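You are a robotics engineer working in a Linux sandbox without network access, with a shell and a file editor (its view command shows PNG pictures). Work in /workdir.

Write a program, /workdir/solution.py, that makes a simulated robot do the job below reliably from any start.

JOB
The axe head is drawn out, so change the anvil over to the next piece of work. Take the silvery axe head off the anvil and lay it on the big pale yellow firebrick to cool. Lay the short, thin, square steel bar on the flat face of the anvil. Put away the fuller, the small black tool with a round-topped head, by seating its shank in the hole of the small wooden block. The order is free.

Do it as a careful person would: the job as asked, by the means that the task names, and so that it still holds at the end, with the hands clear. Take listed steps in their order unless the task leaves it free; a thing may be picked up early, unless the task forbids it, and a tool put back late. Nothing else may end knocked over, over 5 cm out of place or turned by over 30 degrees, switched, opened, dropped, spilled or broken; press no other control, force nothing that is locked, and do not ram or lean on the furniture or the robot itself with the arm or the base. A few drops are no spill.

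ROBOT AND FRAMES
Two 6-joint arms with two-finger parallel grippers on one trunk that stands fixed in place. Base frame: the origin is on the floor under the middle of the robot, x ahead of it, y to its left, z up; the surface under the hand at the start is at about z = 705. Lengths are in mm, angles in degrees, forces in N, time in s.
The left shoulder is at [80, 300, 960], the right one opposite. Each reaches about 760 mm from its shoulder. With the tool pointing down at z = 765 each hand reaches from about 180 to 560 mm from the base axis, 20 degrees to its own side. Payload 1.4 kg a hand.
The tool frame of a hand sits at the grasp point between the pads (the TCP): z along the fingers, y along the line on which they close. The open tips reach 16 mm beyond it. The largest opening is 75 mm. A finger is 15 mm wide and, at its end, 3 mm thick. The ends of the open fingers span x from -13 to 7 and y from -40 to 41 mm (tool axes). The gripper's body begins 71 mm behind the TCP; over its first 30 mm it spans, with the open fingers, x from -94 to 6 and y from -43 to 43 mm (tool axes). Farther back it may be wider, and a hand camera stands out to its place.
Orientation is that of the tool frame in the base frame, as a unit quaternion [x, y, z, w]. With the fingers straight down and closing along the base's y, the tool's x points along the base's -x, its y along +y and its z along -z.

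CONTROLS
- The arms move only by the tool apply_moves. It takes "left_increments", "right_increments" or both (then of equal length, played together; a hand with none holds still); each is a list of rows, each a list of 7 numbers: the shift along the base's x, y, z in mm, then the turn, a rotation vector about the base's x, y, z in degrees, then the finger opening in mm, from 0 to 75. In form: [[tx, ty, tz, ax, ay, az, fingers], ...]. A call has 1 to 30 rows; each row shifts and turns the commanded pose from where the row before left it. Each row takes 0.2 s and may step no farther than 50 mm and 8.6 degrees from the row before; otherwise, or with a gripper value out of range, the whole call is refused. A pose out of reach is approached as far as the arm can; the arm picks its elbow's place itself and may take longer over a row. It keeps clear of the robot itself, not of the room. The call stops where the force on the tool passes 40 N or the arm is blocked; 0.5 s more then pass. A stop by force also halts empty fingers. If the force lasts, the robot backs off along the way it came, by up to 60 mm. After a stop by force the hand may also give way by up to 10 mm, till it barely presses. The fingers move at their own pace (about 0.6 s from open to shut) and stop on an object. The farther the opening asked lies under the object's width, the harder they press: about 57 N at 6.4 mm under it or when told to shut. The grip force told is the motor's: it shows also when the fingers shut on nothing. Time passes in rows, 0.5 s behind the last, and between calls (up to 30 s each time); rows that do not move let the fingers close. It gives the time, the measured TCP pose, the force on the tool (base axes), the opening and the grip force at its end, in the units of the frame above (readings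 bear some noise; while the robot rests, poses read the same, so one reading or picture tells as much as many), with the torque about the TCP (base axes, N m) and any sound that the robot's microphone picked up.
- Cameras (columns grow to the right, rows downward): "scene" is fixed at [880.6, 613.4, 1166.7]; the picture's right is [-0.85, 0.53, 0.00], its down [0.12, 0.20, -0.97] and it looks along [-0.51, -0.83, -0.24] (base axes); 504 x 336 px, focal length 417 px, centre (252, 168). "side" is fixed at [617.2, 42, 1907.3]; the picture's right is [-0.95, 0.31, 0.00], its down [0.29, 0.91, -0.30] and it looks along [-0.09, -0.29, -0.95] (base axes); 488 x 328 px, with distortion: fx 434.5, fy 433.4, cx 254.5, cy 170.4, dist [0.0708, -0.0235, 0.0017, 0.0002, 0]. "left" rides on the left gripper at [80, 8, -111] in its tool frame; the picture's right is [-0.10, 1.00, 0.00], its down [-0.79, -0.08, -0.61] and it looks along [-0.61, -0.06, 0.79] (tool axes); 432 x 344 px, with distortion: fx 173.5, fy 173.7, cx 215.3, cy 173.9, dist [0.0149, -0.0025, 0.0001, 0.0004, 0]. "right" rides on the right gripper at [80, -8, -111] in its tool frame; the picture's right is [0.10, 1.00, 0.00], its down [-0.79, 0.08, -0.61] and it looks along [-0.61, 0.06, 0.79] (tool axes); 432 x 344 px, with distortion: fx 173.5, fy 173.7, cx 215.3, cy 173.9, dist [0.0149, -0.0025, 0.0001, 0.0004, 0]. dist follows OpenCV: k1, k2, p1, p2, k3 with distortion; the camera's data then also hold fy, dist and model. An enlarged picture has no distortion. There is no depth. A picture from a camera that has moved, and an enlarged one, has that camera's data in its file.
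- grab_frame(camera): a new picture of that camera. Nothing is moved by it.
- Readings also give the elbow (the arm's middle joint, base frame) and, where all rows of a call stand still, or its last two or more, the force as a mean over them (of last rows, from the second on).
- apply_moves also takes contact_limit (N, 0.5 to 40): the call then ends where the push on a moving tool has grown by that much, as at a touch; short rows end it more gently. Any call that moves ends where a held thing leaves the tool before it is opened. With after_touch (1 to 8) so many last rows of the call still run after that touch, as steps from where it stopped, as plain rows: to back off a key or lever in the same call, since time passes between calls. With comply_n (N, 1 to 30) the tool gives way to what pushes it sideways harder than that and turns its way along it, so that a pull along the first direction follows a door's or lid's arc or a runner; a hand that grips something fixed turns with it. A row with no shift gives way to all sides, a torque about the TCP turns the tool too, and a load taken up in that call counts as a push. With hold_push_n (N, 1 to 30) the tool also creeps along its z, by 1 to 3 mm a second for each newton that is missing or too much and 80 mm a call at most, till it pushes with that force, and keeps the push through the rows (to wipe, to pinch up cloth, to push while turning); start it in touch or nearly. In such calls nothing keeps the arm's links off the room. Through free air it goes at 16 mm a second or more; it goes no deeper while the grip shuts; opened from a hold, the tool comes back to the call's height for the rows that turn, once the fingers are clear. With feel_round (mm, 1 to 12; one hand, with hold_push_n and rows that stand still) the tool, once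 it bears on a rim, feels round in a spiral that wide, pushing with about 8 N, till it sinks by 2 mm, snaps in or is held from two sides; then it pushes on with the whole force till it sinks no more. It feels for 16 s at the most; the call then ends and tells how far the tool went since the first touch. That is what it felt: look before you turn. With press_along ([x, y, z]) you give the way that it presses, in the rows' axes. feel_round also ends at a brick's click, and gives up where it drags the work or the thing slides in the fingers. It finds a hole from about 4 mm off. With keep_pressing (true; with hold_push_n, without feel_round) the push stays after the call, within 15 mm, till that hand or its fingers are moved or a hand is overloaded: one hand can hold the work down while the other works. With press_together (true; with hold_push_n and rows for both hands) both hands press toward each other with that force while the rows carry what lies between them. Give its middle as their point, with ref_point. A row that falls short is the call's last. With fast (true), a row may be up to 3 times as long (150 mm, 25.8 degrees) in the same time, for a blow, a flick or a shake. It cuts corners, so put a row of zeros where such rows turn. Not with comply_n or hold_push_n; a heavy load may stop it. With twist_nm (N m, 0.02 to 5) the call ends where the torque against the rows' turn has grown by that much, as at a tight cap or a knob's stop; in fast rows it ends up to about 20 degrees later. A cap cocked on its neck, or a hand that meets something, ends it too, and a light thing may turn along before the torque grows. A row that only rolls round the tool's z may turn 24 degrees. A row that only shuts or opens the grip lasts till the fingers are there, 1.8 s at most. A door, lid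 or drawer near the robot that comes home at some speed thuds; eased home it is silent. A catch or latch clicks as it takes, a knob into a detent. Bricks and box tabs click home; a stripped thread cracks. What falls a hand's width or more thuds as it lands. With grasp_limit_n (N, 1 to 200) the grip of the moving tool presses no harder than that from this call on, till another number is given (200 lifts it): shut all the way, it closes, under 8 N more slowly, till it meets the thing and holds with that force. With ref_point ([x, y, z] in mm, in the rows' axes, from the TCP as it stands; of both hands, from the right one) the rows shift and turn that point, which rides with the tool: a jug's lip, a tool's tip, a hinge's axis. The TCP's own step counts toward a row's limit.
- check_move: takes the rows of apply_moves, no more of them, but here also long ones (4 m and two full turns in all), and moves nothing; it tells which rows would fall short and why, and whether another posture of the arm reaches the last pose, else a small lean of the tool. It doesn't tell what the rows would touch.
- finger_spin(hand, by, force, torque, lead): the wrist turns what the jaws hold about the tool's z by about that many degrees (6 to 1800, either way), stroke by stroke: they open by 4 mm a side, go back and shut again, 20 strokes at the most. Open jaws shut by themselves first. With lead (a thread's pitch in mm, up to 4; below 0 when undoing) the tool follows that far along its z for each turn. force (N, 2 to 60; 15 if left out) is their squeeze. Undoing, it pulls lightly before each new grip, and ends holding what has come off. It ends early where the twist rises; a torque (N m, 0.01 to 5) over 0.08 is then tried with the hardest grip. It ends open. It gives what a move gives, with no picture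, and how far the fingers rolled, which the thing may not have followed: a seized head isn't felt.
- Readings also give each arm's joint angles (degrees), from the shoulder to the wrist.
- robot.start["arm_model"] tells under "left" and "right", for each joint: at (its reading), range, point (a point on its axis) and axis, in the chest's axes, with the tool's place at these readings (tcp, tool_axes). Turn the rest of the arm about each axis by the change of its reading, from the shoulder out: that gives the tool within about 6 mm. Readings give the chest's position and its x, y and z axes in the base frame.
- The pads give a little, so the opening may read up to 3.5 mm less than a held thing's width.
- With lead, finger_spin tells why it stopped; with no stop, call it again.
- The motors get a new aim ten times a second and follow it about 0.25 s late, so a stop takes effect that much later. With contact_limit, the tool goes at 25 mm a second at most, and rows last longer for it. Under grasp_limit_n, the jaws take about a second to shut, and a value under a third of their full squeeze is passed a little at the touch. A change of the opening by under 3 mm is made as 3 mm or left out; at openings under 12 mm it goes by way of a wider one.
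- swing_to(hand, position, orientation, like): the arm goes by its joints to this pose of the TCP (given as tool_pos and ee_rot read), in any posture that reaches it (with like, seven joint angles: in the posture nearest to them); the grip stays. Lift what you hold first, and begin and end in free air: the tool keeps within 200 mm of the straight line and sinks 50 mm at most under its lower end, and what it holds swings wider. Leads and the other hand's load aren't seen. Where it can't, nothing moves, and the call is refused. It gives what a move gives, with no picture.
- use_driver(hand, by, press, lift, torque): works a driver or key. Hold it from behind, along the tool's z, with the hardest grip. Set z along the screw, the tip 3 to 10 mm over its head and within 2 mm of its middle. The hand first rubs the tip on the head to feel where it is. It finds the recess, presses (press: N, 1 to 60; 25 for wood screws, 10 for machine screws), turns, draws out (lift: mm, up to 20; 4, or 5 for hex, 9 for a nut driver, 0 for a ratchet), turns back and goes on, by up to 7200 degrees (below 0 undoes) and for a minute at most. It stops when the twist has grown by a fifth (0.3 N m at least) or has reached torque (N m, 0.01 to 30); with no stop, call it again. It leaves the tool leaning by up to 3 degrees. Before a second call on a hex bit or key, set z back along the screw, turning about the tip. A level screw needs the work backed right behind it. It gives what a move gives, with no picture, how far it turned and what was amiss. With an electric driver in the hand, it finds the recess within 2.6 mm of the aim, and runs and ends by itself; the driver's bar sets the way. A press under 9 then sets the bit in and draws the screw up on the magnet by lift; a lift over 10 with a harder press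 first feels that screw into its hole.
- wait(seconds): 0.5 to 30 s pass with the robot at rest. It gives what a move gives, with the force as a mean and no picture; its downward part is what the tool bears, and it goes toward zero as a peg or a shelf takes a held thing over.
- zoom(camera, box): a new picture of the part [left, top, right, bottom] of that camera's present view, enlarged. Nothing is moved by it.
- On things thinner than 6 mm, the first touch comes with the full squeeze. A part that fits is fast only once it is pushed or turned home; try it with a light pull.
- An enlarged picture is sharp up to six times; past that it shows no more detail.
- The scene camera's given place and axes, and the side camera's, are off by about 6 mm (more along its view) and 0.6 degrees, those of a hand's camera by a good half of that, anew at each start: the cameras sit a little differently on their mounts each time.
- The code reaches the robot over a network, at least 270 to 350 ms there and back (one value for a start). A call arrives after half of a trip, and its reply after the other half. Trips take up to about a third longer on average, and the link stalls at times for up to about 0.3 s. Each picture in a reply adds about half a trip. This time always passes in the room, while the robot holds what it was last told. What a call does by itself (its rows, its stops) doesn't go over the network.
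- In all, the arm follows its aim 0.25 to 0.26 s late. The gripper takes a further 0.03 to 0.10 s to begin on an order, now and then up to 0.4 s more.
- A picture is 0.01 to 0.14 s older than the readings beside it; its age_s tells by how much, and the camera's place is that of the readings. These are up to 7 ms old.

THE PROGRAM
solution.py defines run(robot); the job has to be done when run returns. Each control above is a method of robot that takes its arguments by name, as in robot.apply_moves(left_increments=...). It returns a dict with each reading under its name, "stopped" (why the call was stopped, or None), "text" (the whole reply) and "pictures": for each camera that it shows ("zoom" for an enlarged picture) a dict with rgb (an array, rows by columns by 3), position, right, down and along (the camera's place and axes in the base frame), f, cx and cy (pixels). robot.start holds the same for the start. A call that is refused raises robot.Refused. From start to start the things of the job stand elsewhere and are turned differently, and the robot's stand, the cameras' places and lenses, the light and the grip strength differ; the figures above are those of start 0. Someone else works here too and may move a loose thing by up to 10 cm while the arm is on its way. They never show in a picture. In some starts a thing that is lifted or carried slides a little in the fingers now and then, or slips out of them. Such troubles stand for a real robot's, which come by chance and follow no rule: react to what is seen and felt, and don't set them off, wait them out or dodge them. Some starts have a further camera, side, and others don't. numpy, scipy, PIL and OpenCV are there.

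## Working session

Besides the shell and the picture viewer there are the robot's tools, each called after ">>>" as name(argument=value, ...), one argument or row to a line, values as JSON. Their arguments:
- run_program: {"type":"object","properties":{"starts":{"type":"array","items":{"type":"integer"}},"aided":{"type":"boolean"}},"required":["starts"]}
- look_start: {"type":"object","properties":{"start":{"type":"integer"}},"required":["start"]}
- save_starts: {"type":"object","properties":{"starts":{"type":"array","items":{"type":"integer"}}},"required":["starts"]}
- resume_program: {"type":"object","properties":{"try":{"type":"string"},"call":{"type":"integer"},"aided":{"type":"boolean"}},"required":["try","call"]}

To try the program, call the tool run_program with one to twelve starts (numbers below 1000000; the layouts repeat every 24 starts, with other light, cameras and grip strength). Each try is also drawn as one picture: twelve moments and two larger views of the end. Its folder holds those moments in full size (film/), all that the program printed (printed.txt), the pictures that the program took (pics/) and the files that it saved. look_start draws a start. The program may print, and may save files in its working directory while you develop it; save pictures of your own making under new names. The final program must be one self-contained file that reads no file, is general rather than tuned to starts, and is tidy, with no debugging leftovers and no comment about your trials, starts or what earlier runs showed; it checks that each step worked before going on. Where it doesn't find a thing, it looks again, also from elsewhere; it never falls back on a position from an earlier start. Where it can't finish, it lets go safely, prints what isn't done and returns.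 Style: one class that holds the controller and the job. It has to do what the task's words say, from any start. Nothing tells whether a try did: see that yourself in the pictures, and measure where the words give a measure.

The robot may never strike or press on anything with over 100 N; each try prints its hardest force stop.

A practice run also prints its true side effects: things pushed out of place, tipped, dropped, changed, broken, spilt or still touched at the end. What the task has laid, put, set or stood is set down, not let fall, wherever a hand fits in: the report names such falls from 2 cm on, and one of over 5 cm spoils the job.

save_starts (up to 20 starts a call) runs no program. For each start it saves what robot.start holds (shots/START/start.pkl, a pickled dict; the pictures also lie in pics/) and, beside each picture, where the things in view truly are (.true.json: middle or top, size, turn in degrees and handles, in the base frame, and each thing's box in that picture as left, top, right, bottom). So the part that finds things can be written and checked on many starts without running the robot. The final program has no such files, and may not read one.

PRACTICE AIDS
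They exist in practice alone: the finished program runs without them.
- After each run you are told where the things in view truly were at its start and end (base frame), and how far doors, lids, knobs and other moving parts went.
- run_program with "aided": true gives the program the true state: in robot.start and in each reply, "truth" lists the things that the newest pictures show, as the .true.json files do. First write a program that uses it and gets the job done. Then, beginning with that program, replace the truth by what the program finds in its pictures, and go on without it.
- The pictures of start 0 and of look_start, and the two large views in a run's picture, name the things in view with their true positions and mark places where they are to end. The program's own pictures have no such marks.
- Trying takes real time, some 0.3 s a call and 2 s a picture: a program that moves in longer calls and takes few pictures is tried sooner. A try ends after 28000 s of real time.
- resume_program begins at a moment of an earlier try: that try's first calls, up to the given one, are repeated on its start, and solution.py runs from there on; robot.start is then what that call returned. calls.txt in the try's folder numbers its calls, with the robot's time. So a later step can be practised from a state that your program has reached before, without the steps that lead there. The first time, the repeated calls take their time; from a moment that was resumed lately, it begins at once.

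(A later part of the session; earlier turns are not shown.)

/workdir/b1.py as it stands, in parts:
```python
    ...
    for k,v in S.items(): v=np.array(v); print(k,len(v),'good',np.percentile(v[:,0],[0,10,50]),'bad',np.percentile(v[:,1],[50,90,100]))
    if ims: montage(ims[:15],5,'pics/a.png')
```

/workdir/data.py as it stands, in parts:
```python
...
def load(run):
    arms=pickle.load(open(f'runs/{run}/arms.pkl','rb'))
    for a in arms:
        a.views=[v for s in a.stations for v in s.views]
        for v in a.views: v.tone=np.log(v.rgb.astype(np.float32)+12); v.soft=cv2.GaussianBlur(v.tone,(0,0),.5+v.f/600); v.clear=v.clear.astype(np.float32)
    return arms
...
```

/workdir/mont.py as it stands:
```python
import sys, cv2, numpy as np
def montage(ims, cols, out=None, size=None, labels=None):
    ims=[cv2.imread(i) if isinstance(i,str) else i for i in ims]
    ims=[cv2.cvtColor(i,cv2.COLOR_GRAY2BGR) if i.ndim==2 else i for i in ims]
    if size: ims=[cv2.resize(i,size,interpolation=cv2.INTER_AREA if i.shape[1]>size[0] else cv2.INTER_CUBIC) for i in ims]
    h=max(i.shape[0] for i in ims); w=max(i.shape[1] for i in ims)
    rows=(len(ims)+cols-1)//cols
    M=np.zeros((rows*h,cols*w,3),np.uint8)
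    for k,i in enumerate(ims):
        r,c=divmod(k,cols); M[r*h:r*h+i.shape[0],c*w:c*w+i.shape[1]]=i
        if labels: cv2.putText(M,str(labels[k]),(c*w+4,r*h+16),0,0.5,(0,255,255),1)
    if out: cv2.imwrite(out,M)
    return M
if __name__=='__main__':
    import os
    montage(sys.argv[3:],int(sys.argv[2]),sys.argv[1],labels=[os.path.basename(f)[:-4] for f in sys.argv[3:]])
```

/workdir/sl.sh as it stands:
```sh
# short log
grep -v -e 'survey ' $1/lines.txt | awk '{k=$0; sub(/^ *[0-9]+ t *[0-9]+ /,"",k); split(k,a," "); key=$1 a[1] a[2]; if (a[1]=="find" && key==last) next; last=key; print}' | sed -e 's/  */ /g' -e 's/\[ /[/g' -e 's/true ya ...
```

>>> run_program(
  starts=[8,14,18,19],
  aided=true,
)

```text
start 8: the program ran to its end; ended at 601 s after 168 calls; force stops 0; side effects: none; picture: runs/017_start8/film.png
truly, at the start (base frame, mm): axe head forging middle [712.0, -335.0, 926.0], turned -169.0 degrees; yellow firebrick middle [495.0, -141.0, 737.0], turned -135.0 degrees; short square bar middle [580.0, -453.0, 711.0], turned -45.0 degrees; anvil face top [682.0, -331.0, 920.0], turned -79.0 degrees; bottom fuller middle [537.0, 85.0, 740.0], turned -90.0 degrees; hole in the wooden block top [460.0, -389.0, 714.0], turned -135.0 degrees; lid middle [385.0, -470.0, 781.0], turned -135.0 degrees; borax tub middle [385.0, -470.0, 744.0], turned -135.0 degrees; cross-pein hammer middle [665.0, 396.0, 721.0], turned -135.0 degrees; oil tin lid middle [477.0, -598.0, 910.0], turned -135.0 degrees; quench oil tin middle [477.0, -598.0, 800.0], turned -135.0 degrees; ball-pein hammer middle [154.0, -115.0, 717.0], turned -135.0 degrees; forge door middle [166.0, -661.0, 887.0], turned to 0.0 degrees (shut 0.0, open 100.0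)
truly, at the end (base frame, mm): axe head forging middle [481.0, -160.0, 781.0], turned -134.0 degrees; yellow firebrick middle [495.0, -141.0, 737.0], turned -135.0 degrees; short square bar middle [675.0, -333.0, 926.0], turned 0.0 degrees; anvil face top [682.0, -331.0, 920.0], turned -79.0 degrees; bottom fuller middle [459.0, -389.0, 749.0], turned -135.0 degrees; hole in the wooden block top [460.0, -389.0, 714.0], turned -135.0 degrees; cross-pein hammer middle [665.0, 396.0, 721.0], turned -135.0 degrees; lid middle [385.0, -470.0, 781.0], turned -135.0 degrees; oil tin lid middle [477.0, -598.0, 910.0], turned -135.0 degrees; borax tub middle [385.0, -470.0, 744.0], turned -135.0 degrees; quench oil tin middle [477.0, -598.0, 800.0], turned -135.0 degrees; forge door middle [166.0, -661.0, 887.0], turned to 0.0 degrees (shut 0.0, open 100.0)
truly, parts that move: forge door turns from 0 (shut) to 100 (open) degrees: 0 at the start, 0 to 0 on the way, 0 at the end; calliper leg turns from 0 (shut) to 60 (open) degrees: 0 at the start, 0 to 0 on the way, 0 at the end
calls 168 stops 1 cpu 128

start 14: the program ran to its end; ended at 1017 s after 269 calls; force stops 0; side effects: none; picture: runs/017_start14/film.png
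truly, at the start (base frame, mm): axe head forging middle [748.0, -370.0, 926.0], turned -169.0 degrees; yellow firebrick middle [530.0, -177.0, 737.0], turned -135.0 degrees; short square bar middle [615.0, -488.0, 711.0], turned -45.0 degrees; anvil face top [717.0, -366.0, 920.0], turned -79.0 degrees; bottom fuller middle [573.0, 49.0, 740.0], turned -90.0 degrees; hole in the wooden block top [495.0, -424.0, 714.0], turned -135.0 degrees; lid middle [421.0, -506.0, 781.0], turned -135.0 degrees; borax tub middle [421.0, -506.0, 744.0], turned -135.0 degrees; cross-pein hammer middle [700.0, 361.0, 721.0], turned -135.0 degrees; ball-pein hammer middle [189.0, -150.0, 717.0], turned -135.0 degrees; oil tin lid middle [513.0, -633.0, 910.0], turned -135.0 degrees; quench oil tin middle [513.0, -633.0, 800.0], turned -135.0 degrees; forge door middle [202.0, -696.0, 887.0], turned to 0.0 degrees (shut 0.0, open 100.0)
truly, at the end (base frame, mm): axe head forging middle [520.0, -195.0, 781.0], turned -135.0 degrees; yellow firebrick middle [530.0, -177.0, 737.0], turned -135.0 degrees; short square bar middle [716.0, -369.0, 926.0], turned 1.0 degrees; anvil face top [717.0, -366.0, 920.0], turned -79.0 degrees; bottom fuller middle [495.0, -424.0, 749.0], turned -133.0 degrees; hole in the wooden block top [495.0, -424.0, 714.0], turned -135.0 degrees; cross-pein hammer middle [700.0, 361.0, 721.0], turned -135.0 degrees; lid middle [421.0, -506.0, 781.0], turned -135.0 degrees; oil tin lid middle [513.0, -633.0, 910.0], turned -135.0 degrees; borax tub middle [421.0, -506.0, 744.0], turned -135.0 degrees; forge door middle [202.0, -696.0, 887.0], turned to 0.0 degrees (shut 0.0, open 100.0); quench oil tin middle [513.0, -633.0, 800.0], turned -135.0 degrees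; ball-pein hammer middle [189.0, -150.0, 717.0], turned -135.0 degrees
truly, parts that move: forge door turns from 0 (shut) to 100 (open) degrees: 0 at the start, 0 to 0 on the way, 0 at the end; calliper leg turns from 0 (shut) to 60 (open) degrees: 0 at the start, 0 to 0 on the way, 0 at the end
calls 269 stops 0 cpu 131

start 18: the program did not end by itself; ended at 5257 s after 1708 calls; force stops 1, the hardest at 40 N; side effects: square bar was dropped, not set down; short square bar was let fall 18 cm into its place; picture: runs/017_start18/film.png
truly, at the start (base frame, mm): axe head forging middle [712.0, -335.0, 926.0], turned -169.0 degrees; yellow firebrick middle [495.0, -141.0, 737.0], turned -135.0 degrees; short square bar middle [580.0, -453.0, 711.0], turned -45.0 degrees; anvil face top [682.0, -331.0, 920.0], turned -79.0 degrees; bottom fuller middle [537.0, 85.0, 740.0], turned -90.0 degrees; hole in the wooden block top [460.0, -389.0, 714.0], turned -135.0 degrees; lid middle [385.0, -470.0, 781.0], turned -135.0 degrees; borax tub middle [385.0, -470.0, 744.0], turned -135.0 degrees; cross-pein hammer middle [665.0, 396.0, 721.0], turned -135.0 degrees; oil tin lid middle [477.0, -598.0, 910.0], turned -135.0 degrees; quench oil tin middle [477.0, -598.0, 800.0], turned -135.0 degrees; ball-pein hammer middle [154.0, -115.0, 717.0], turned -135.0 degrees; forge door middle [166.0, -661.0, 887.0], turned to 0.0 degrees (shut 0.0, open 100.0)
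truly, at the end (base frame, mm): axe head forging middle [490.0, -150.0, 781.0], turned -137.0 degrees; yellow firebrick middle [495.0, -141.0, 737.0], turned -135.0 degrees; short square bar middle [541.0, -343.0, 739.0], turned -131.0 degrees; anvil face top [682.0, -331.0, 920.0], turned -79.0 degrees; bottom fuller middle [401.0, -6.0, 740.0], turned -91.0 degrees; hole in the wooden block top [460.0, -389.0, 714.0], turned -135.0 degrees; lid middle [385.0, -470.0, 781.0], turned -135.0 degrees; borax tub middle [385.0, -470.0, 744.0], turned -135.0 degrees; quench oil tin middle [477.0, -598.0, 800.0], turned -135.0 degrees; oil tin lid middle [477.0, -598.0, 910.0], turned -135.0 degrees; second axe forging middle [861.0, -175.0, 717.0], turned -133.0 degrees; cross-pein hammer middle [665.0, 396.0, 721.0], turned -135.0 degrees; wire brush middle [884.0, -21.0, 725.0], turned -135.0 degrees
truly, parts that move: forge door turns from 0 (shut) to 100 (open) degrees: 0 at the start, 0 to 0 on the way, 0 at the end; vice jaw slides from 0 (shut) to 80 (open) mm: 0 at the start, 0 to 0 on the way, 0 at the end; calliper leg turns from 0 (shut) to 60 (open) degrees: 0 at the start, 0 to 0 on the way, 0 at the end

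start 19: the program ran to its end; ended at 644 s after 181 calls; force stops 0; side effects: none; picture: runs/017_start19/film.png
truly, at the start (base frame, mm): axe head forging middle [712.0, -406.0, 926.0], turned -169.0 degrees; yellow firebrick middle [495.0, -212.0, 737.0], turned -135.0 degrees; short square bar middle [580.0, -523.0, 711.0], turned -45.0 degrees; anvil face top [682.0, -401.0, 920.0], turned -79.0 degrees; bottom fuller middle [537.0, 14.0, 740.0], turned -90.0 degrees; hole in the wooden block top [460.0, -460.0, 714.0], turned -135.0 degrees; cross-pein hammer middle [665.0, 326.0, 721.0], turned -135.0 degrees; lid middle [385.0, -541.0, 781.0], turned -135.0 degrees; borax tub middle [385.0, -541.0, 744.0], turned -135.0 degrees; ball-pein hammer middle [154.0, -186.0, 717.0], turned -135.0 degrees; oil tin lid middle [477.0, -668.0, 910.0], turned -135.0 degrees; quench oil tin middle [477.0, -668.0, 800.0], turned -135.0 degrees
truly, at the end (base frame, mm): axe head forging middle [494.0, -217.0, 781.0], turned -137.0 degrees; yellow firebrick middle [495.0, -212.0, 737.0], turned -135.0 degrees; short square bar middle [694.0, -409.0, 926.0], turned -19.0 degrees; anvil face top [682.0, -401.0, 920.0], turned -79.0 degrees; bottom fuller middle [459.0, -461.0, 749.0], turned -135.0 degrees; hole in the wooden block top [460.0, -460.0, 714.0], turned -135.0 degrees; cross-pein hammer middle [665.0, 326.0, 721.0], turned -135.0 degrees; lid middle [385.0, -541.0, 781.0], turned -135.0 degrees; oil tin lid middle [477.0, -668.0, 910.0], turned -135.0 degrees; borax tub middle [385.0, -541.0, 744.0], turned -135.0 degrees; quench oil tin middle [477.0, -668.0, 800.0], turned -135.0 degrees; forge door middle [166.0, -732.0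, 887.0], turned to 0.0 degrees (shut 0.0, open 100.0)
truly, parts that move: forge door turns from 0 (shut) to 100 (open) degrees: 0 at the start, 0 to 0 on the way, 0 at the end; calliper leg turns from 0 (shut) to 60 (open) degrees: 0 at the start, 0 to 0 on the way, 0 at the end
calls 181 stops 0 cpu 123
```

```bash
cd /workdir; ls runs/017_start18; tail -5 runs/017_start18/printed.txt; sh sl.sh runs/017_start18 160 | grep -v 'miss False' | head -120; tail -3 runs/017_start18/calls.txt
```

```text
calls.txt
film
film.png
pics
printed.txt
solution.py
1706 5254.4 s wait
1707 5254.8 s zoom
1708 5256.4 s waitgrep: runs/017_start18/lines.txt: No such file or directory
```

View /workdir/runs/017_start18/film.png

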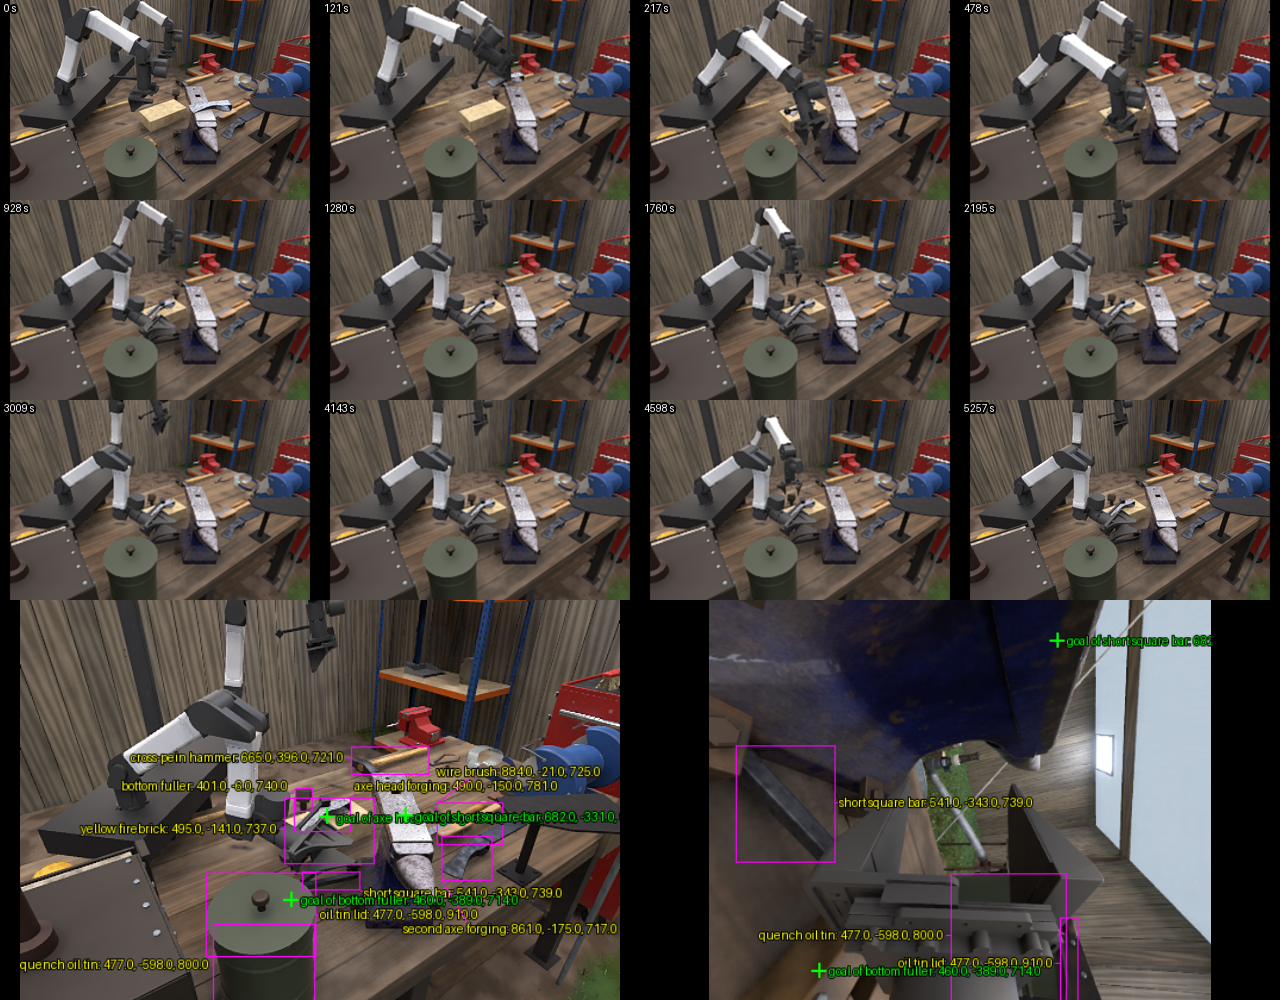

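```bash
cd /workdir/runs/017_start18; ls pics | wc -l; ls pics | head -8; ls film; sed -n 1,6p calls.txt; awk '$2>180 && $2<900' calls.txt | awk '{printf "%s:%s:%s ", $1,int($2),substr($4,1,1)}' | fold -w 200; echo; cat pics/$(ls pics | grep json | sed -n 60p) | head -c 900
```

```text
984
000_left.json
000_left.png
000_right.json
000_right.png
000_scene.json
000_scene.png
000_side.json
000_side.png
00_0s.png
01_121s.png
02_217s.png
03_478s.png
04_928s.png
05_1280s.png
06_1760s.png
07_2195s.png
08_3009s.png
09_4143s.png
10_4598s.png
11_5257s.png
1 4.9 s apply_moves
2 5.2 s grab_frame
3 8.3 s apply_moves
4 8.7 s grab_frame
5 13.6 s apply_moves
6 14.0 s grab_frame
45:181:a 46:182:a 47:183:z 48:186:a 49:186:z 50:190:a 51:190:z 52:193:a 53:194:z 54:205:a 55:206:z 56:209:a 57:209:z 58:216:a 59:221:a 60:227:a 61:227:z 62:232:a 63:239:a 64:240:z 65:241:a 66:243:a 67
:248:a 68:253:a 69:253:z 70:256:a 71:257:z 72:261:a 73:261:z 74:265:a 75:265:z 76:273:a 77:278:a 78:278:z 79:283:a 80:289:a 81:290:z 82:292:a 83:297:a 84:298:a 85:301:a 86:304:a 87:305:z 88:312:a 89:3
20:a 90:322:w 91:323:a 92:326:a 93:332:a 94:335:a 95:337:a 96:342:a 97:346:a 98:351:a 99:352:z 100:355:a 101:355:z 102:366:a 103:366:g 104:369:a 105:369:g 106:373:a 107:374:g 108:380:a 109:380:g 110:3
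85:a 111:385:g 112:389:a 113:389:g 114:392:a 115:392:g 116:401:a 117:401:z 118:404:a 119:405:z 120:415:a 121:420:a 122:420:z 123:426:a 124:432:a 125:432:z 126:435:a 127:435:z 128:445:a 129:450:a 130:4
50:z 131:456:a 132:462:a 133:463:z 134:466:a 135:466:z 136:477:a 137:482:a 138:483:z 139:489:a 140:490:z 141:493:a 142:493:z 143:504:a 144:509:a 145:509:z 146:515:a 147:515:z 148:519:a 149:519:z 150:5
31:a 151:536:a 152:537:z 153:543:a 154:543:z 155:547:a 156:547:z 157:558:a 158:563:a 159:563:z 160:569:a 161:575:a 162:576:z 163:579:a 164:580:z 165:590:a 166:595:a 167:595:z 168:600:a 169:601:z 170:6
05:a 171:605:z 172:617:a 173:622:a 174:622:z 175:628:a 176:629:z 177:633:a 178:633:z 179:647:a 180:651:a 181:652:z 182:658:a 183:659:z 184:663:a 185:663:z 186:677:a 187:682:a 188:682:z 189:688:a 190:6
89:z 191:693:a 192:693:z 193:705:a 194:710:a 195:711:z 196:717:a 197:717:z 198:721:a 199:722:z 200:735:a 201:737:a 202:741:a 203:742:z 204:748:a 205:754:a 206:754:z 207:759:a 208:759:z 209:772:a 210:7
74:a 211:779:a 212:779:z 213:786:a 214:793:a 215:800:a 216:807:a 217:814:a 218:815:a 219:822:a 220:829:a 221:832:a 222:834:w 223:836:a 224:837:w 225:839:a 226:841:a 227:843:w 228:844:a 229:846:w 230:8
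48:a 231:850:w 232:850:z 233:853:a 234:855:w 235:857:a 236:859:w 237:860:z 238:868:a 239:870:w 240:872:a 241:874:w 242:875:a 243:877:w 244:878:a 245:880:w 246:881:z 247:884:a 248:886:w 249:887:a 250:8
89:w 251:890:z 252:898:a 
{"position": [506.4, -229.2, 869.4], "right": [-0.0129, -0.2625, 0.9648], "down": [-0.9039, -0.4095, -0.1236], "along": [0.4276, -0.8737, -0.232], "f": 173.5, "cx": 215.3, "cy": 173.9, "fy": 173.7, "dist": [0.0149, -0.0025, 0.0001, 0.0004, 0], "model": "radial", "age_s": 0.031}
```

```bash
cd /workdir/runs/017_start18; ls pics | grep json | sed -n '20,125p' | tr '\n' ' '; python - <<'EOF'
import json,glob,os
import numpy as np
np.set_printoptions(precision=2,suppress=True,linewidth=200)
for f in sorted(glob.glob('pics/*.json'))[30:100]:
    if 'true' in f: continue
    d=json.load(open(f)); print(os.path.basename(f)[:-5],np.round(d['position']).astype(int),np.array(d['along']),int(d['f']),end=' | ')
EOF
```

```text
067_zoom.json 069_zoom.json 071_zoom.json 074_zoom.json 076_zoom.json 081_zoom.json 085_zoom.json 091_zoom.json 093_zoom.json 095_zoom.json 098_zoom.json 1000_left.json 1002_left.json 1004_left.json 1006_left.json 1009_left.json 1011_left.json 1013_left.json 1015_zoom.json 1017_zoom.json 1019_zoom.json 101_zoom.json 1021_zoom.json 1031_zoom.json 1033_zoom.json 1035_zoom.json 1037_zoom.json 1043_zoom.json 1045_zoom.json 1047_zoom.json 1049_zoom.json 1056_right.json 1058_right.json 105_zoom.json 1060_right.json 1062_right.json 1068_right.json 1070_right.json 1072_right.json 1074_right.json 1080_right.json 1082_right.json 1084_right.json 1086_right.json 1092_right.json 1094_right.json 1096_right.json 1098_right.json 1104_right.json 1106_right.json 1108_right.json 1110_right.json 1116_right.json 1118_right.json 1120_right.json 1122_right.json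 1128_right.json 112_zoom.json 1130_right.json 1132_right.json 1134_right.json 1141_left.json 1143_left.json 1145_left.json 1147_left.json 1150_left.json 1152_left.json 1154_left.json 1156_zoom.json 1158_zoom.json 1168_zoom.json 1170_zoom.json 1172_zoom.json 1174_zoom.json 1180_zoom.json 1182_zoom.json 1184_zoom.json 1186_zoom.json 1192_right.json 1194_right.json 1196_right.json 1198_right.json 1205_right.json 1207_right.json 1209_right.json 1211_right.json 1217_right.json 1219_right.json 1221_right.json 1223_right.json 1229_right.json 1231_right.json 1233_right.json 1235_right.json 1241_right.json 1243_right.json 1245_right.json 1247_right.json 1253_right.json 1255_right.json 1257_right.json 1259_right.json 1265_right.json 1267_right.json 1269_right.json 126_zoom.json 1000_left [ 260  446 1140] [ 0.78  0.41 -0.47] 173 | 1002_left [ 297  404 1097] [ 0.71  0.19 -0.68] 173 | 1004_left [ 400  465 1136] [ 0.84 -0.36 -0.42] 173 | 1006_left [ 412  266 1123] [ 0.65  0.53 -0.55] 173 | 1009_left [ 279  277 1155] [ 0.88 -0.19 -0.44] 173 | 1011_left [ 314  231 1097] [ 0.44 -0.6  -0.67] 173 | 1013_left [ 293   99 1089] [ 0.76 -0.54 -0.35] 173 | 1015_zoom [ 248  262 1079] [ 0.63 -0.21 -0.74] 317 | 1017_zoom [ 223  202 1080] [ 0.53 -0.39 -0.75] 314 | 1019_zoom [ 314  135 1077] [ 0.58 -0.45 -0.68] 359 | 101_zoom [ 437 -349  864] [ 0.52 -0.78 -0.35] 367 | 1021_zoom [ 252   53 1084] [ 0.37 -0.56 -0.74] 361 | 1031_zoom [ 506 -229  869] [ 0.43 -0.87 -0.23] 175 | 1033_zoom [ 506 -229  869] [ 0.43 -0.87 -0.23] 175 | 1035_zoom [ 506 -229  869] [ 0.43 -0.87 -0.23] 175 | 1037_zoom [ 506 -229  869] [ 0.43 -0.87 -0.23] 175 | 1043_zoom [ 506 -229  869] [ 0.43 -0.87 -0.23] 175 | 1045_zoom [ 506 -229  869] [ 0.43 -0.87 -0.23] 175 | 1047_zoom [ 506 -229  869] [ 0.43 -0.87 -0.23] 175 | 1049_zoom [ 506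 -229  869] [ 0.43 -0.87 -0.23] 175 | 1056_right [ 506 -229  869] [ 0.43 -0.87 -0.23] 173 | 1058_right [ 506 -229  869] [ 0.43 -0.87 -0.23] 173 | 105_zoom [ 440 -388  784] [ 0.54 -0.77 -0.33] 217 | 1060_right [ 506 -229  869] [ 0.43 -0.87 -0.23] 173 | 1062_right [ 506 -229  869] [ 0.43 -0.87 -0.23] 173 | 1068_right [ 506 -229  869] [ 0.43 -0.87 -0.23] 173 | 1070_right [ 506 -229  869] [ 0.43 -0.87 -0.23] 173 | 1072_right [ 506 -229  869] [ 0.43 -0.87 -0.23] 173 | 1074_right [ 506 -229  869] [ 0.43 -0.87 -0.23] 173 | 1080_right [ 506 -229  869] [ 0.43 -0.87 -0.23] 173 | 1082_right [ 506 -229  869] [ 0.43 -0.87 -0.23] 173 | 1084_right [ 506 -229  869] [ 0.43 -0.87 -0.23] 173 | 1086_right [ 506 -229  869] [ 0.43 -0.87 -0.23] 173 | 1092_right [ 506 -229  869] [ 0.43 -0.87 -0.23] 173 | 1094_right [ 506 -229  869] [ 0.43 -0.87 -0.23] 173 | 1096_right [ 506 -229  869] [ 0.43 -0.87 -0.23] 173 | 1098_right [ 506 -229  869] [ 0.43 -0.87 -0.23] 173 | 1104_right [ 506 -229  869] [ 0.43 -0.87 -0.23] 173 | 1106_right [ 506 -229  869] [ 0.43 -0.87 -0.23] 173 | 1108_right [ 506 -229  869] [ 0.43 -0.87 -0.23] 173 | 1110_right [ 506 -229  869] [ 0.43 -0.87 -0.23] 173 | 1116_right [ 506 -229  869] [ 0.43 -0.87 -0.23] 173 | 1118_right [ 506 -229  869] [ 0.43 -0.87 -0.23] 173 | 1120_right [ 506 -229  869] [ 0.43 -0.87 -0.23] 173 | 1122_right [ 506 -229  869] [ 0.43 -0.87 -0.23] 173 | 1128_right [ 506 -229  869] [ 0.43 -0.87 -0.23] 173 | 112_zoom [ 440 -388  808] [ 0.54 -0.77 -0.33] 294 | 1130_right [ 506 -229  869] [ 0.43 -0.87 -0.23] 173 | 1132_right [ 506 -229  869] [ 0.43 -0.87 -0.23] 173 | 1134_right [ 506 -229  869] [ 0.43 -0.87 -0.23] 173 | 1141_left [ 260  445 1141] [ 0.78  0.41 -0.47] 173 | 1143_left [ 296  403 1099] [ 0.71  0.19 -0.68] 173 | 1145_left [ 400  465 1139] [ 0.84 -0.36 -0.41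] 173 | 1147_left [ 413  266 1124] [ 0.65  0.53 -0.55] 173 | 1150_left [ 280  276 1156] [ 0.88 -0.19 -0.44] 173 | 1152_left [ 314  231 1098] [ 0.43 -0.59 -0.68] 173 | 1154_left [ 292   99 1089] [ 0.76 -0.55 -0.36] 173 | 1156_zoom [ 313  131 1078] [ 0.58 -0.46 -0.67] 359 | 1158_zoom [ 252   51 1085] [ 0.37 -0.56 -0.74] 362 | 1168_zoom [ 506 -229  869] [ 0.43 -0.87 -0.23] 175 | 1170_zoom [ 506 -229  869] [ 0.43 -0.87 -0.23] 175 | 1172_zoom [ 506 -229  869] [ 0.43 -0.87 -0.23] 175 | 1174_zoom [ 506 -229  869] [ 0.43 -0.87 -0.23] 175 | 1180_zoom [ 506 -229  869] [ 0.43 -0.87 -0.23] 175 | 1182_zoom [ 506 -229  869] [ 0.43 -0.87 -0.23] 175 | 1184_zoom [ 506 -229  869] [ 0.43 -0.87 -0.23] 175 | 1186_zoom [ 506 -229  869] [ 0.43 -0.87 -0.23] 175 | 1192_right [ 506 -229  869] [ 0.43 -0.87 -0.23] 173 | 1194_right [ 506 -229  869] [ 0.43 -0.87 -0.23] 173 | 1196_right [ 506 -229  869] [ 0.43 -0.87 -0.23] 173 | 
```

```bash
cd /workdir; cat > pv.py <<'EOF'
# the run's own pictures: python pv.py RUN lo hi [every]
import json,glob,os,sys,cv2,numpy as np
from mont import montage
np.set_printoptions(precision=2,suppress=True,linewidth=200)
r,lo,hi=sys.argv[1],int(sys.argv[2]),int(sys.argv[3]); ims=[]
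fs=sorted((int(os.path.basename(f).split('_')[0]),f) for f in glob.glob(f'runs/{r}/pics/*.png'))
for n,f in [x for x in fs if lo<=x[0]<=hi][::int(sys.argv[4]) if len(sys.argv)>4 else 1]:
    d=json.load(open(f[:-3]+'json')); im=cv2.resize(cv2.imread(f)[::-1,::-1],(324,258),interpolation=cv2.INTER_AREA); im=np.uint8(255*(im/255.)**.8)
    cv2.putText(im,f"{n} {np.int32(d['position'])}",(3,14),0,.45,(0,255,255),1); ims.append(im)
montage(ims[:24],6,'pics/a.png'); print(len(ims))
EOF
python pv.py 017_start18 100 260; ls runs/017_start18/pics | grep png | sed 's/_.*//' | sort -n | awk '$1>90 && $1<420' | tr '\n' ' '
```

```text
51
091 093 095 098 101 105 112 126 128 131 133 135 137 139 142 144 146 148 152 155 157 161 164 166 170 172 174 178 180 182 186 188 190 194 197 199 203 205 207 210 213 215 218 220 223 226 228 230 234 236 238 242 246 248 252 274 279 289 294 303 308 318 320 322 324 330 340 345 354 359 365 370 375 380 385 390 395 401 406 412 414 416 419 
```

View /workdir/pics/a.png

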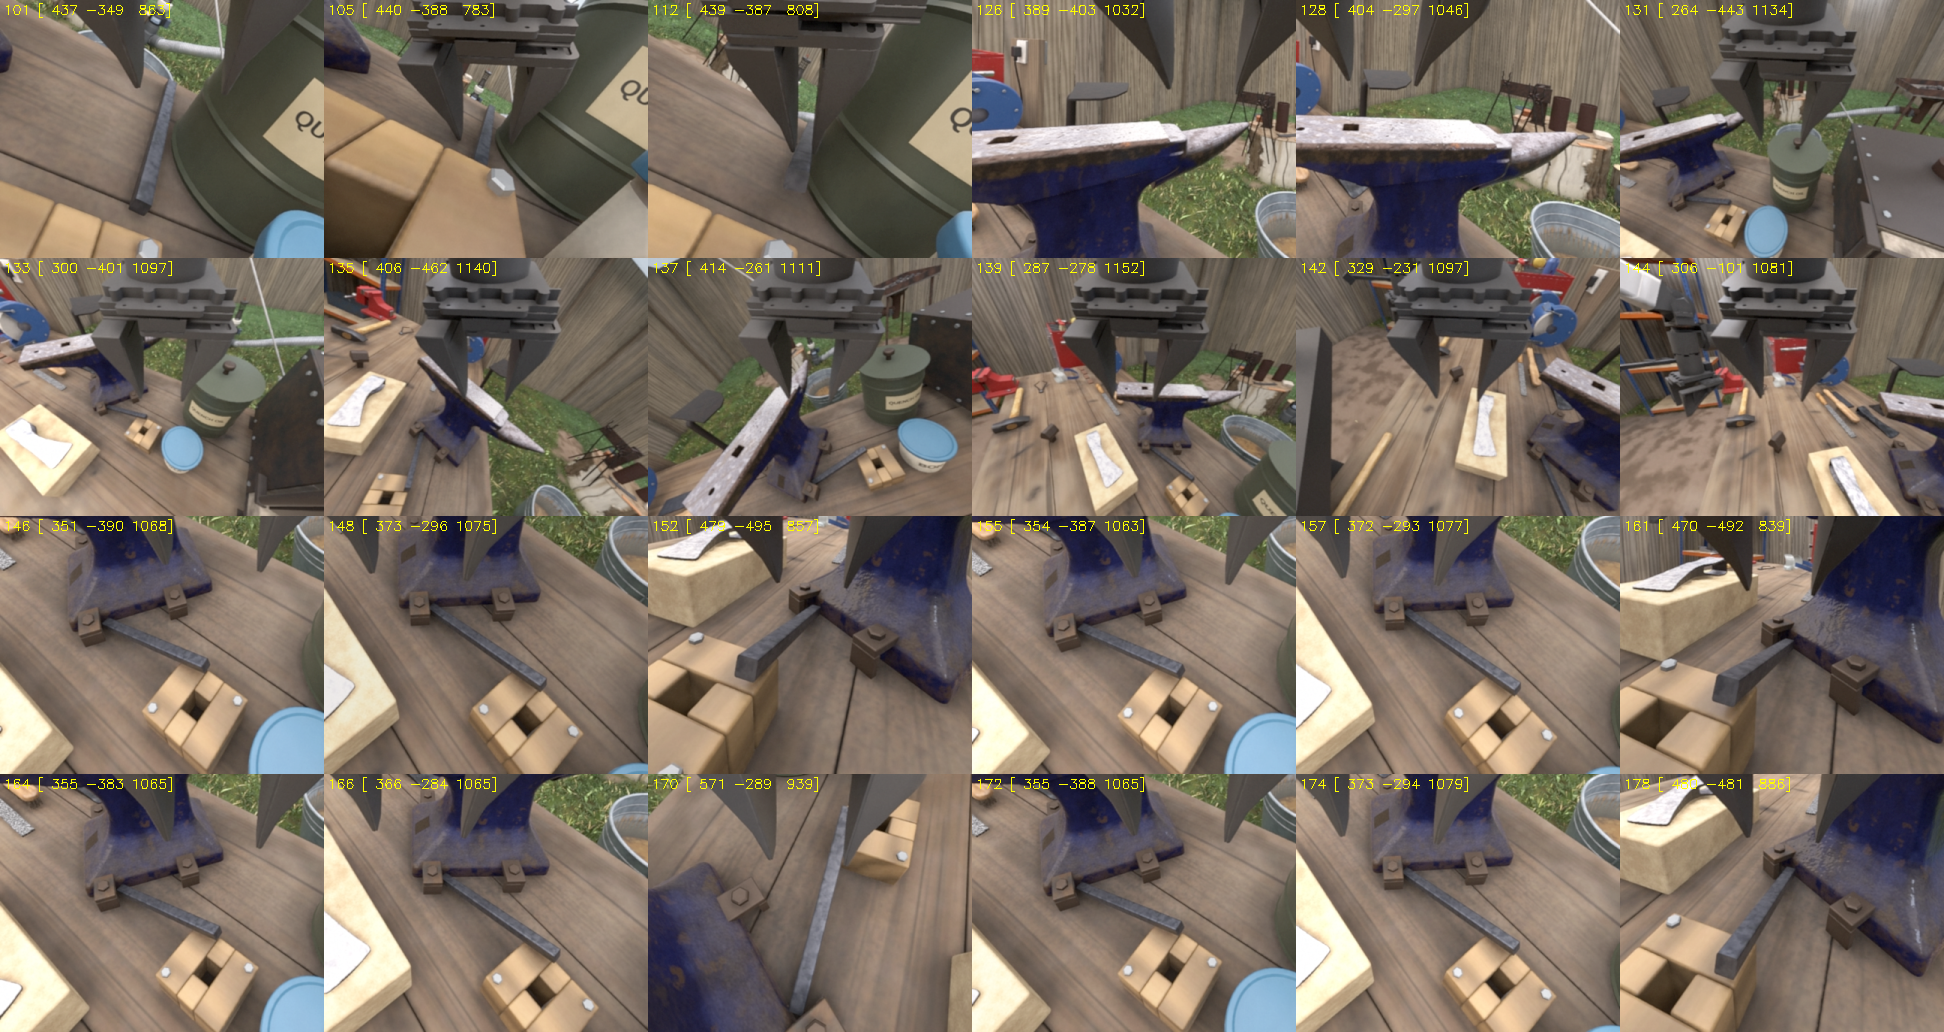

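```bash
cd /workdir; cat > probe.py <<'EOF'
import numpy as np
def run(robot):
    s=robot.start
    for k in ('time_s','right_tool_pos','right_ee_rot','right_finger_gap','right_gripper_force','right_contact_force','right_joint angles','stopped'): print(k,s.get(k))
    for c in ('right','scene'):
        r=robot.grab_frame(camera=c)
        for t in r.get('truth',[]):
            if 'bar' in t['name']: print(c,t)
    r=robot.zoom(camera='scene',box=[150,100,380,260])
EOF
cp probe.py solution.py
```

```text
(no output)
```

>>> resume_program(
  try="017_start18",
  call=88,
  aided=true,
)

```text
start 18: the program ran to its end; ended at 314 s after 3 calls; force stops 0; side effects: square bar is still touched; picture: runs/018_start18/film.png
truly, at the start (base frame, mm): axe head forging middle [712.0, -335.0, 926.0], turned -169.0 degrees; yellow firebrick middle [495.0, -141.0, 737.0], turned -135.0 degrees; short square bar middle [580.0, -453.0, 711.0], turned -45.0 degrees; anvil face top [682.0, -331.0, 920.0], turned -79.0 degrees; bottom fuller middle [537.0, 85.0, 740.0], turned -90.0 degrees; hole in the wooden block top [460.0, -389.0, 714.0], turned -135.0 degrees; lid middle [385.0, -470.0, 781.0], turned -135.0 degrees; borax tub middle [385.0, -470.0, 744.0], turned -135.0 degrees; cross-pein hammer middle [665.0, 396.0, 721.0], turned -135.0 degrees; oil tin lid middle [477.0, -598.0, 910.0], turned -135.0 degrees; quench oil tin middle [477.0, -598.0, 800.0], turned -135.0 degrees; ball-pein hammer middle [154.0, -115.0, 717.0], turned -135.0 degrees; forge door middle [166.0, -661.0, 887.0], turned to 0.0 degrees (shut 0.0, open 100.0)
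truly, at the end (base frame, mm): axe head forging middle [490.0, -150.0, 781.0], turned -137.0 degrees; yellow firebrick middle [495.0, -141.0, 737.0], turned -135.0 degrees; short square bar middle [547.0, -526.0, 735.0], turned -58.0 degrees; anvil face top [682.0, -331.0, 920.0], turned -79.0 degrees; bottom fuller middle [537.0, 85.0, 740.0], turned -90.0 degrees; hole in the wooden block top [460.0, -389.0, 714.0], turned -135.0 degrees; quench oil tin middle [477.0, -598.0, 800.0], turned -135.0 degrees; lid middle [385.0, -470.0, 781.0], turned -135.0 degrees; borax tub middle [385.0, -470.0, 744.0], turned -135.0 degrees; oil tin lid middle [477.0, -598.0, 910.0], turned -135.0 degrees; cross-pein hammer middle [665.0, 396.0, 721.0], turned -135.0 degrees; forge door middle [166.0, -661.0, 887.0], turned to 0.0 degrees (shut 0.0, open 100.0)
truly, parts that move: forge door turns from 0 (shut) to 100 (open) degrees: 0 at the start, 0 to 0 on the way, 0 at the end
time_s 312.8
right_tool_pos [526.8, -478.9, 770.0]
right_ee_rot [0.315, 0.878, -0.328, 0.15]
right_finger_gap 11.0
right_gripper_force 52.0
right_contact_force [-0.4, 0.5, -0.8]
right_joint angles [-10.1, 61.0, 0.0, 66.7, 39.1, 130.5, 24.5]
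stopped None
right {'name': 'short square bar', 'centre': [547.0, -526.0, 735.0], 'size': [170.0, 12.0, 12.0], 'yaw': -58.0, 'tilt': 29, 'foot_top_z': [705.0, 766.0]}
scene {'name': 'short square bar', 'centre': [547.0, -526.0, 735.0], 'size': [170.0, 12.0, 12.0], 'yaw': -58.0, 'tilt': 29, 'foot_top_z': [705.0, 766.0]}
```

```bash
cd /workdir; ls runs/018_start18/pics; python - <<'EOF'
import cv2,glob
from mont import montage
fs=['runs/017_start18/pics/105_zoom.png','runs/017_start18/pics/112_zoom.png']+sorted(glob.glob('runs/018_start18/pics/*.png'))[-3:]
ims=[cv2.resize(cv2.imread(f),(648,516),interpolation=cv2.INTER_CUBIC) for f in fs]
ims=[((im/255.)**.6*255).astype('uint8') for im in ims]
ims=[im[::-1,::-1] if i<3 else im for i,im in enumerate(ims)]
montage(ims,3,'pics/a.png')
EOF
sh sl.sh runs/013_start1 | grep -v 'miss False' | grep -B6 -A6 'grasp bar' | head -30
```

```text
115_right.json
115_right.png
116_scene.json
116_scene.png
117_zoom.json
117_zoom.png
 lag 8 [6.1 1.9 11. ]
 39 t 139 laid axe [484.4 -156.5 780.7] y 45 t 5 s 0.00 gaps [30.4, 74.9]
 48 t 162 find axe [476.8 -159.3 780.6] y 43 t 5 s 0.67 err [-4.2 -1.3 -0.4] T -137 t 4
 52 t 175 find bar [578.2 -454.9 709.7] y 135 t 0 s 0.51 err [-1.8 -1.9 -1.3] T -45 t 0
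 52 t 175 plan right bar [578.2 -454.9 722. ] y 135 t 150 s 7.32
 56 t 191 rec bar [577.5 -453.1 702.2] y 135 t 0 s 0.44 err [-2.5 -0.1 -8.8] T -45 t 0
 58 t 204 grasp bar [583.1 -453.8 711.4] y 135 t 1 s 0.00 gaps [43.5, 74.9]
 62 t 212 held bar [580.1 -458.6 737.1] y 135 t 1 s 0.50 err [2.1 -6.6 1.1] T -45 t 1 ch [-9.1 -0.2 -2.2] [-0.7 1.7 0.9]
 62 t 212 goal bar [678.3 -330.9 933.2] y 171 t 12 s 2.59
 65 t 223 held bar [576.1 -368.6 911.7] y 164 t 17 s 0.50 err [7.1 3.4 1.7] T -17 t 18 ch [0.7 0.3 -2.7] [-0.1 -0.5 0.3]
 65 t 223 goal bar [678.3 -330.9 933.2] y -179 t 12 s 2.54
 STOP 66 'stopped in row 30 (right hand): the arm was blocked; the commanded pose is now the measure'
 68 t 233 held bar [597.1 -354.3 915.7] y 177 t 4 s 0.18 err [0.1 -1.3 -4.3] T -8 t 61 ch [4.8 -1.3 -0.9] [1.3 -6.7 0.3]
--
 87 t 299 goal bar [352. 116. 711.] y -150 t 0 s 50.21
 lag 8 [13.2 32.6 21.2]
 95 t 339 laid bar [368.9 161.8 720.9] y -149 t 12 s 0.00 gaps [11.5, 74.9]
102 t 357 find bar [372.3 169.8 705.2] y 33 t 0 s 0.45 err [0.3 4.8 -5.8] T 34 t 0
102 t 357 plan right bar [372.3 169.8 722. ] y -147 t 135 s 4.43
108 t 387 rec bar [374.2 167. 710.7] y 33 t 0 s 0.65 err [2.2 2. -0.3] T 34 t 0
111 t 400 grasp bar [380.2 179.5 713.2] y 33 t 4 s 0.00 gaps [44.5, 74.9]
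115 t 408 held bar [381.4 197.8 752.5] y 33 t 6 s 0.29 err [0.4 2.8 -1.5] T 33 t 8 ch [2.8 0.1 1.8] [-0.1 6.2 0.4]
115 t 408 goal bar [678.3 -330.9 927.1] y 11 t 3 s 2.08
119 t 424 held bar [655.5 -297.5 945. ] y 12 t 9 s 0.27 err [7.5 -4.5 8. ] T 13 t 13 ch [-6.4 -0.5 -8.6] [0.5 -2.1 0.4]
119 t 424 goal bar [678.3 -330.9 927.1] y 1 t 3 s 0.50
 lag 8 [6.1 0.1 7.2]
127 t 468 laid bar [689. -331.3 925.2] y 1 t 6 s 0.00 gaps [11.2, 74.9]
```

View /workdir/pics/a.png

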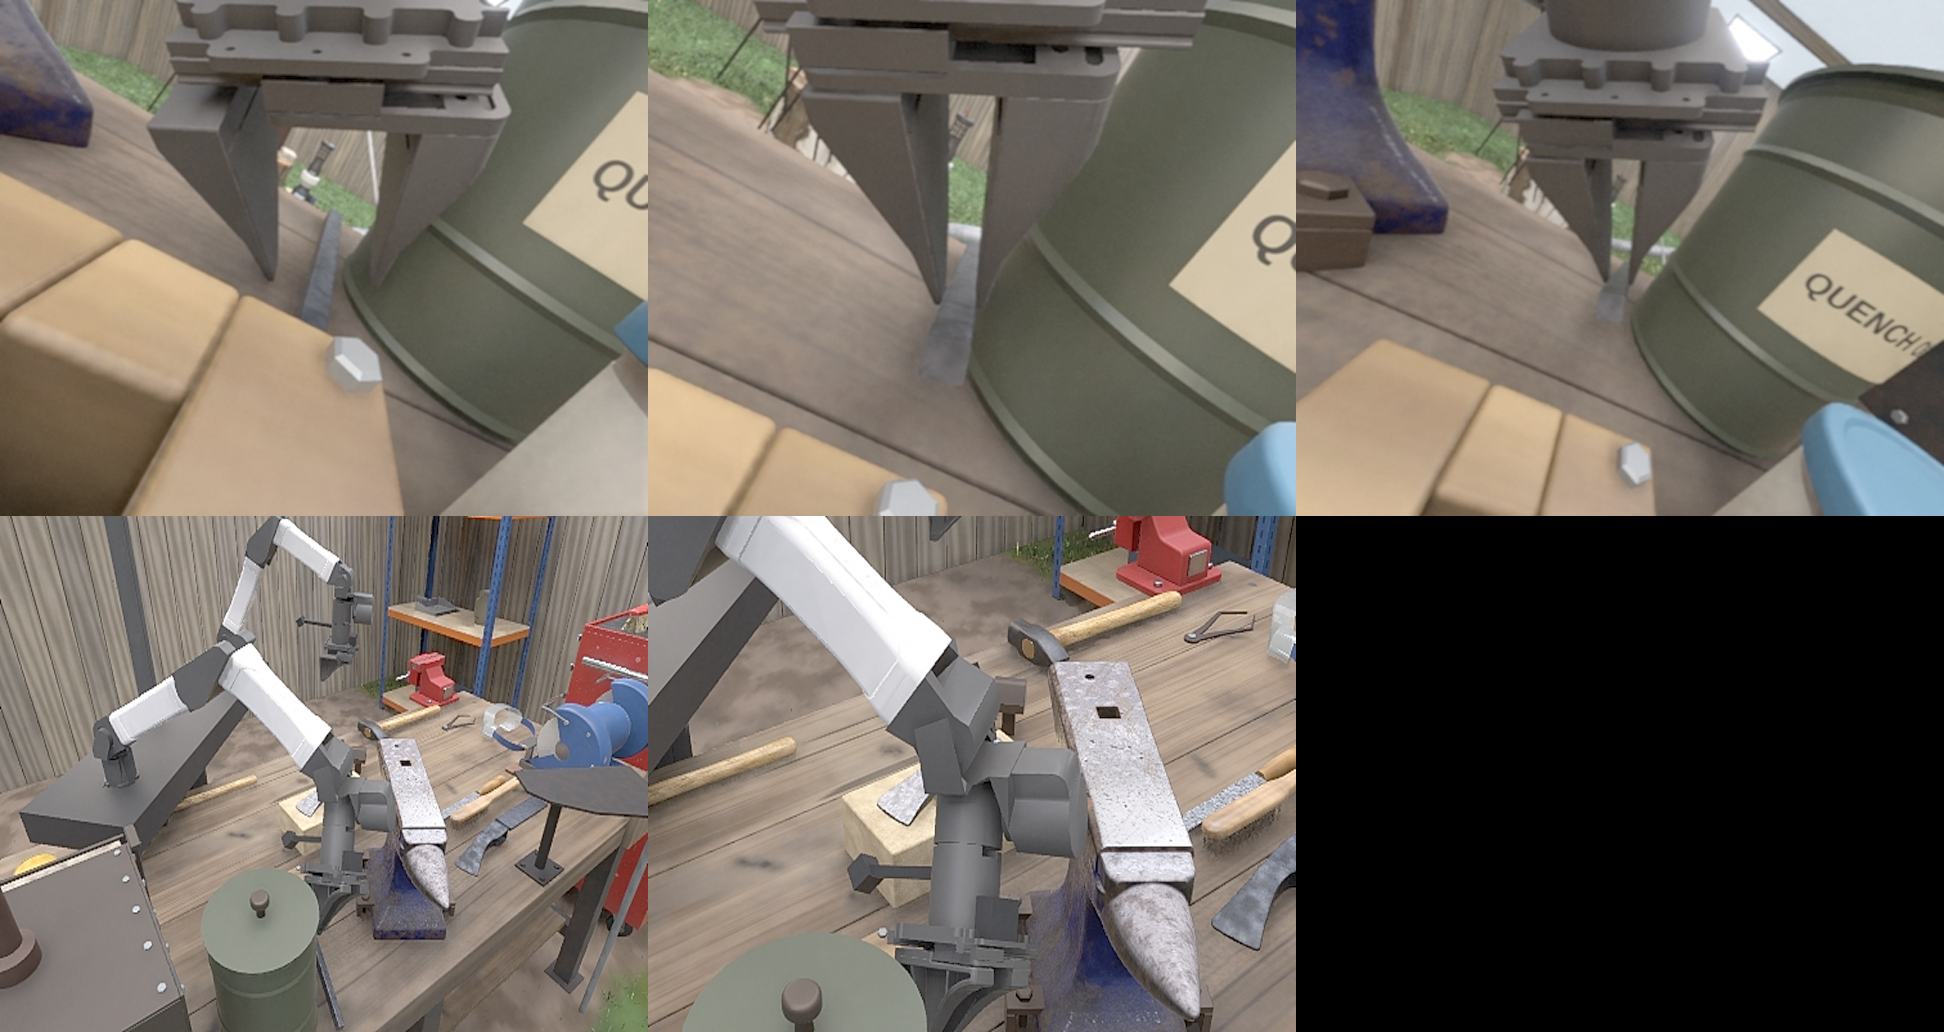

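```bash
cd /workdir; cat > probe.py <<'EOF'
import numpy as np, os
def run(robot):
    s=robot.start
    print(list(s), os.path.exists('/workdir/shots/18/start.pkl'), list(s.get('pictures',{})))
    print(s['text'][-900:])
    for k in ('time_s','right_tool_pos','right_ee_rot','right_finger_gap','right_gripper_force','right_contact_force','right_joint angles','stopped'): print(k,s.get(k))
    r=robot.zoom(camera='scene',box=[150,100,380,260])
    r=robot.apply_moves(right_increments=[[0,0,10,0,0,0,44]]*5)
    print(r['text'][-900:], r['right_joint angles'], r['right_tool_pos'])
EOF
cp probe.py solution.py; python pv.py 017_start18 180 330; cat p3.py; cat p2.py | head -30
```

```text
38
exec(open('p2.py').read().split("\nif __name__")[0])
rng=np.random.default_rng(0)
def grasps(alongs,rolls,yaws=(0,)):
    return np.array([pose(a*X+24*abs(np.sin(np.radians(r)))*Z,y*Z)@spin(X,r)@pose(11*Z)@spin(Y,an)@spin(Z,f) for a,r,y,an,f in product(alongs,rolls,yaws,range(110,251,5),(0,180))])
A=[0,-55,55]; sets=dict(mid=grasps([0],[0]),off=grasps(A[1:],[0]),r10=grasps(A,[-10,10]),r20=grasps(A,[-20,20]),r30=grasps(A,[-30,30]),yaw=grasps(A,[-20,20],[-15,15]))
ims=[]
for run in [RUNS[0],RUNS[1],RUNS[4]]:
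    j=job_for(run); j.axe.frame=j.brick.frame@pose(64*Z); F0=j.bar.frame; res=[]; P=[]
    pts=np.array([(x,y,0) for x in range(-85,86,10) for y in (-6,6)])
    while len(res)<80:
        r=rng.uniform(50,100); F=nudged(F0,np.array([*(turned(spin(Z,rng.random()*360),r*X)),0,0,rng.uniform(-10,10)]))
        p=placed(F,pts); b=j.brick.frame[:3,3]
        if room_at(j.others(j.bar),p+[0,0,10]).min()<5 or ((p[:,0]-b[0]+495)-(p[:,1]-b[1]-141)).max()>1235: continue
        j.bar.frame=F; res.append([min(j.strain(a,j.bar,F@G).min() for a in j.arms) for G in sets.values()]); P.append((F-F0)[:2,3])
    res=np.array(res); P=np.array(P); print(run,list(sets))
    for lim in (8,12,99): print(' <',lim,(res<lim).mean(0),'cum',(np.minimum.accumulate(res,1)<lim).mean(0), 'w/o roll',(res[:,[0,1,2,4]].min(1)<lim).mean())
    ims+=[scatter(P[:,0],P[:,1],np.minimum(res[:,:k].min(1),20),(-110,110),(-110,110),(300,300),(50,50)) for k in (3,4,5,6)]
montage(ims,4,'pics/a.png')
exec(open('p1.py').read().split("if __name__")[0])
def job_for(run):
    R,L=load(run); T={}
    for v in R.views[::-1]: T.update(v.truth)
    F=true_frames(T); V=[v for v in R.views if v.tag=='survey']; b=bench_tone(V)
    F['tin']=pose([*T['quench oil tin']['centre'][:2],705]); F['tub']=pose([*T['borax tub']['centre'][:2],776])
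    for v in V: v.bench=b
    st=pickle.load(open(f'shots/{run[9:]}/start.pkl','rb')); j=J(Record(start=st))
    for k,t in j.things.items(): t.frame=F[k]
    j.unknown=carve(V,j.others()); j.arms[0].survey=V
    return j
if __name__=='__main__':
  for run in [RUNS[0],RUNS[1],RUNS[4]]:
    j=job_for(run); print(run,j.brick.frame[:3,3])
    for t in (j.axe,j.bar,j.fuller):
        for _ in range(3):
            if show(j,t)[1] in (None,True): break
```

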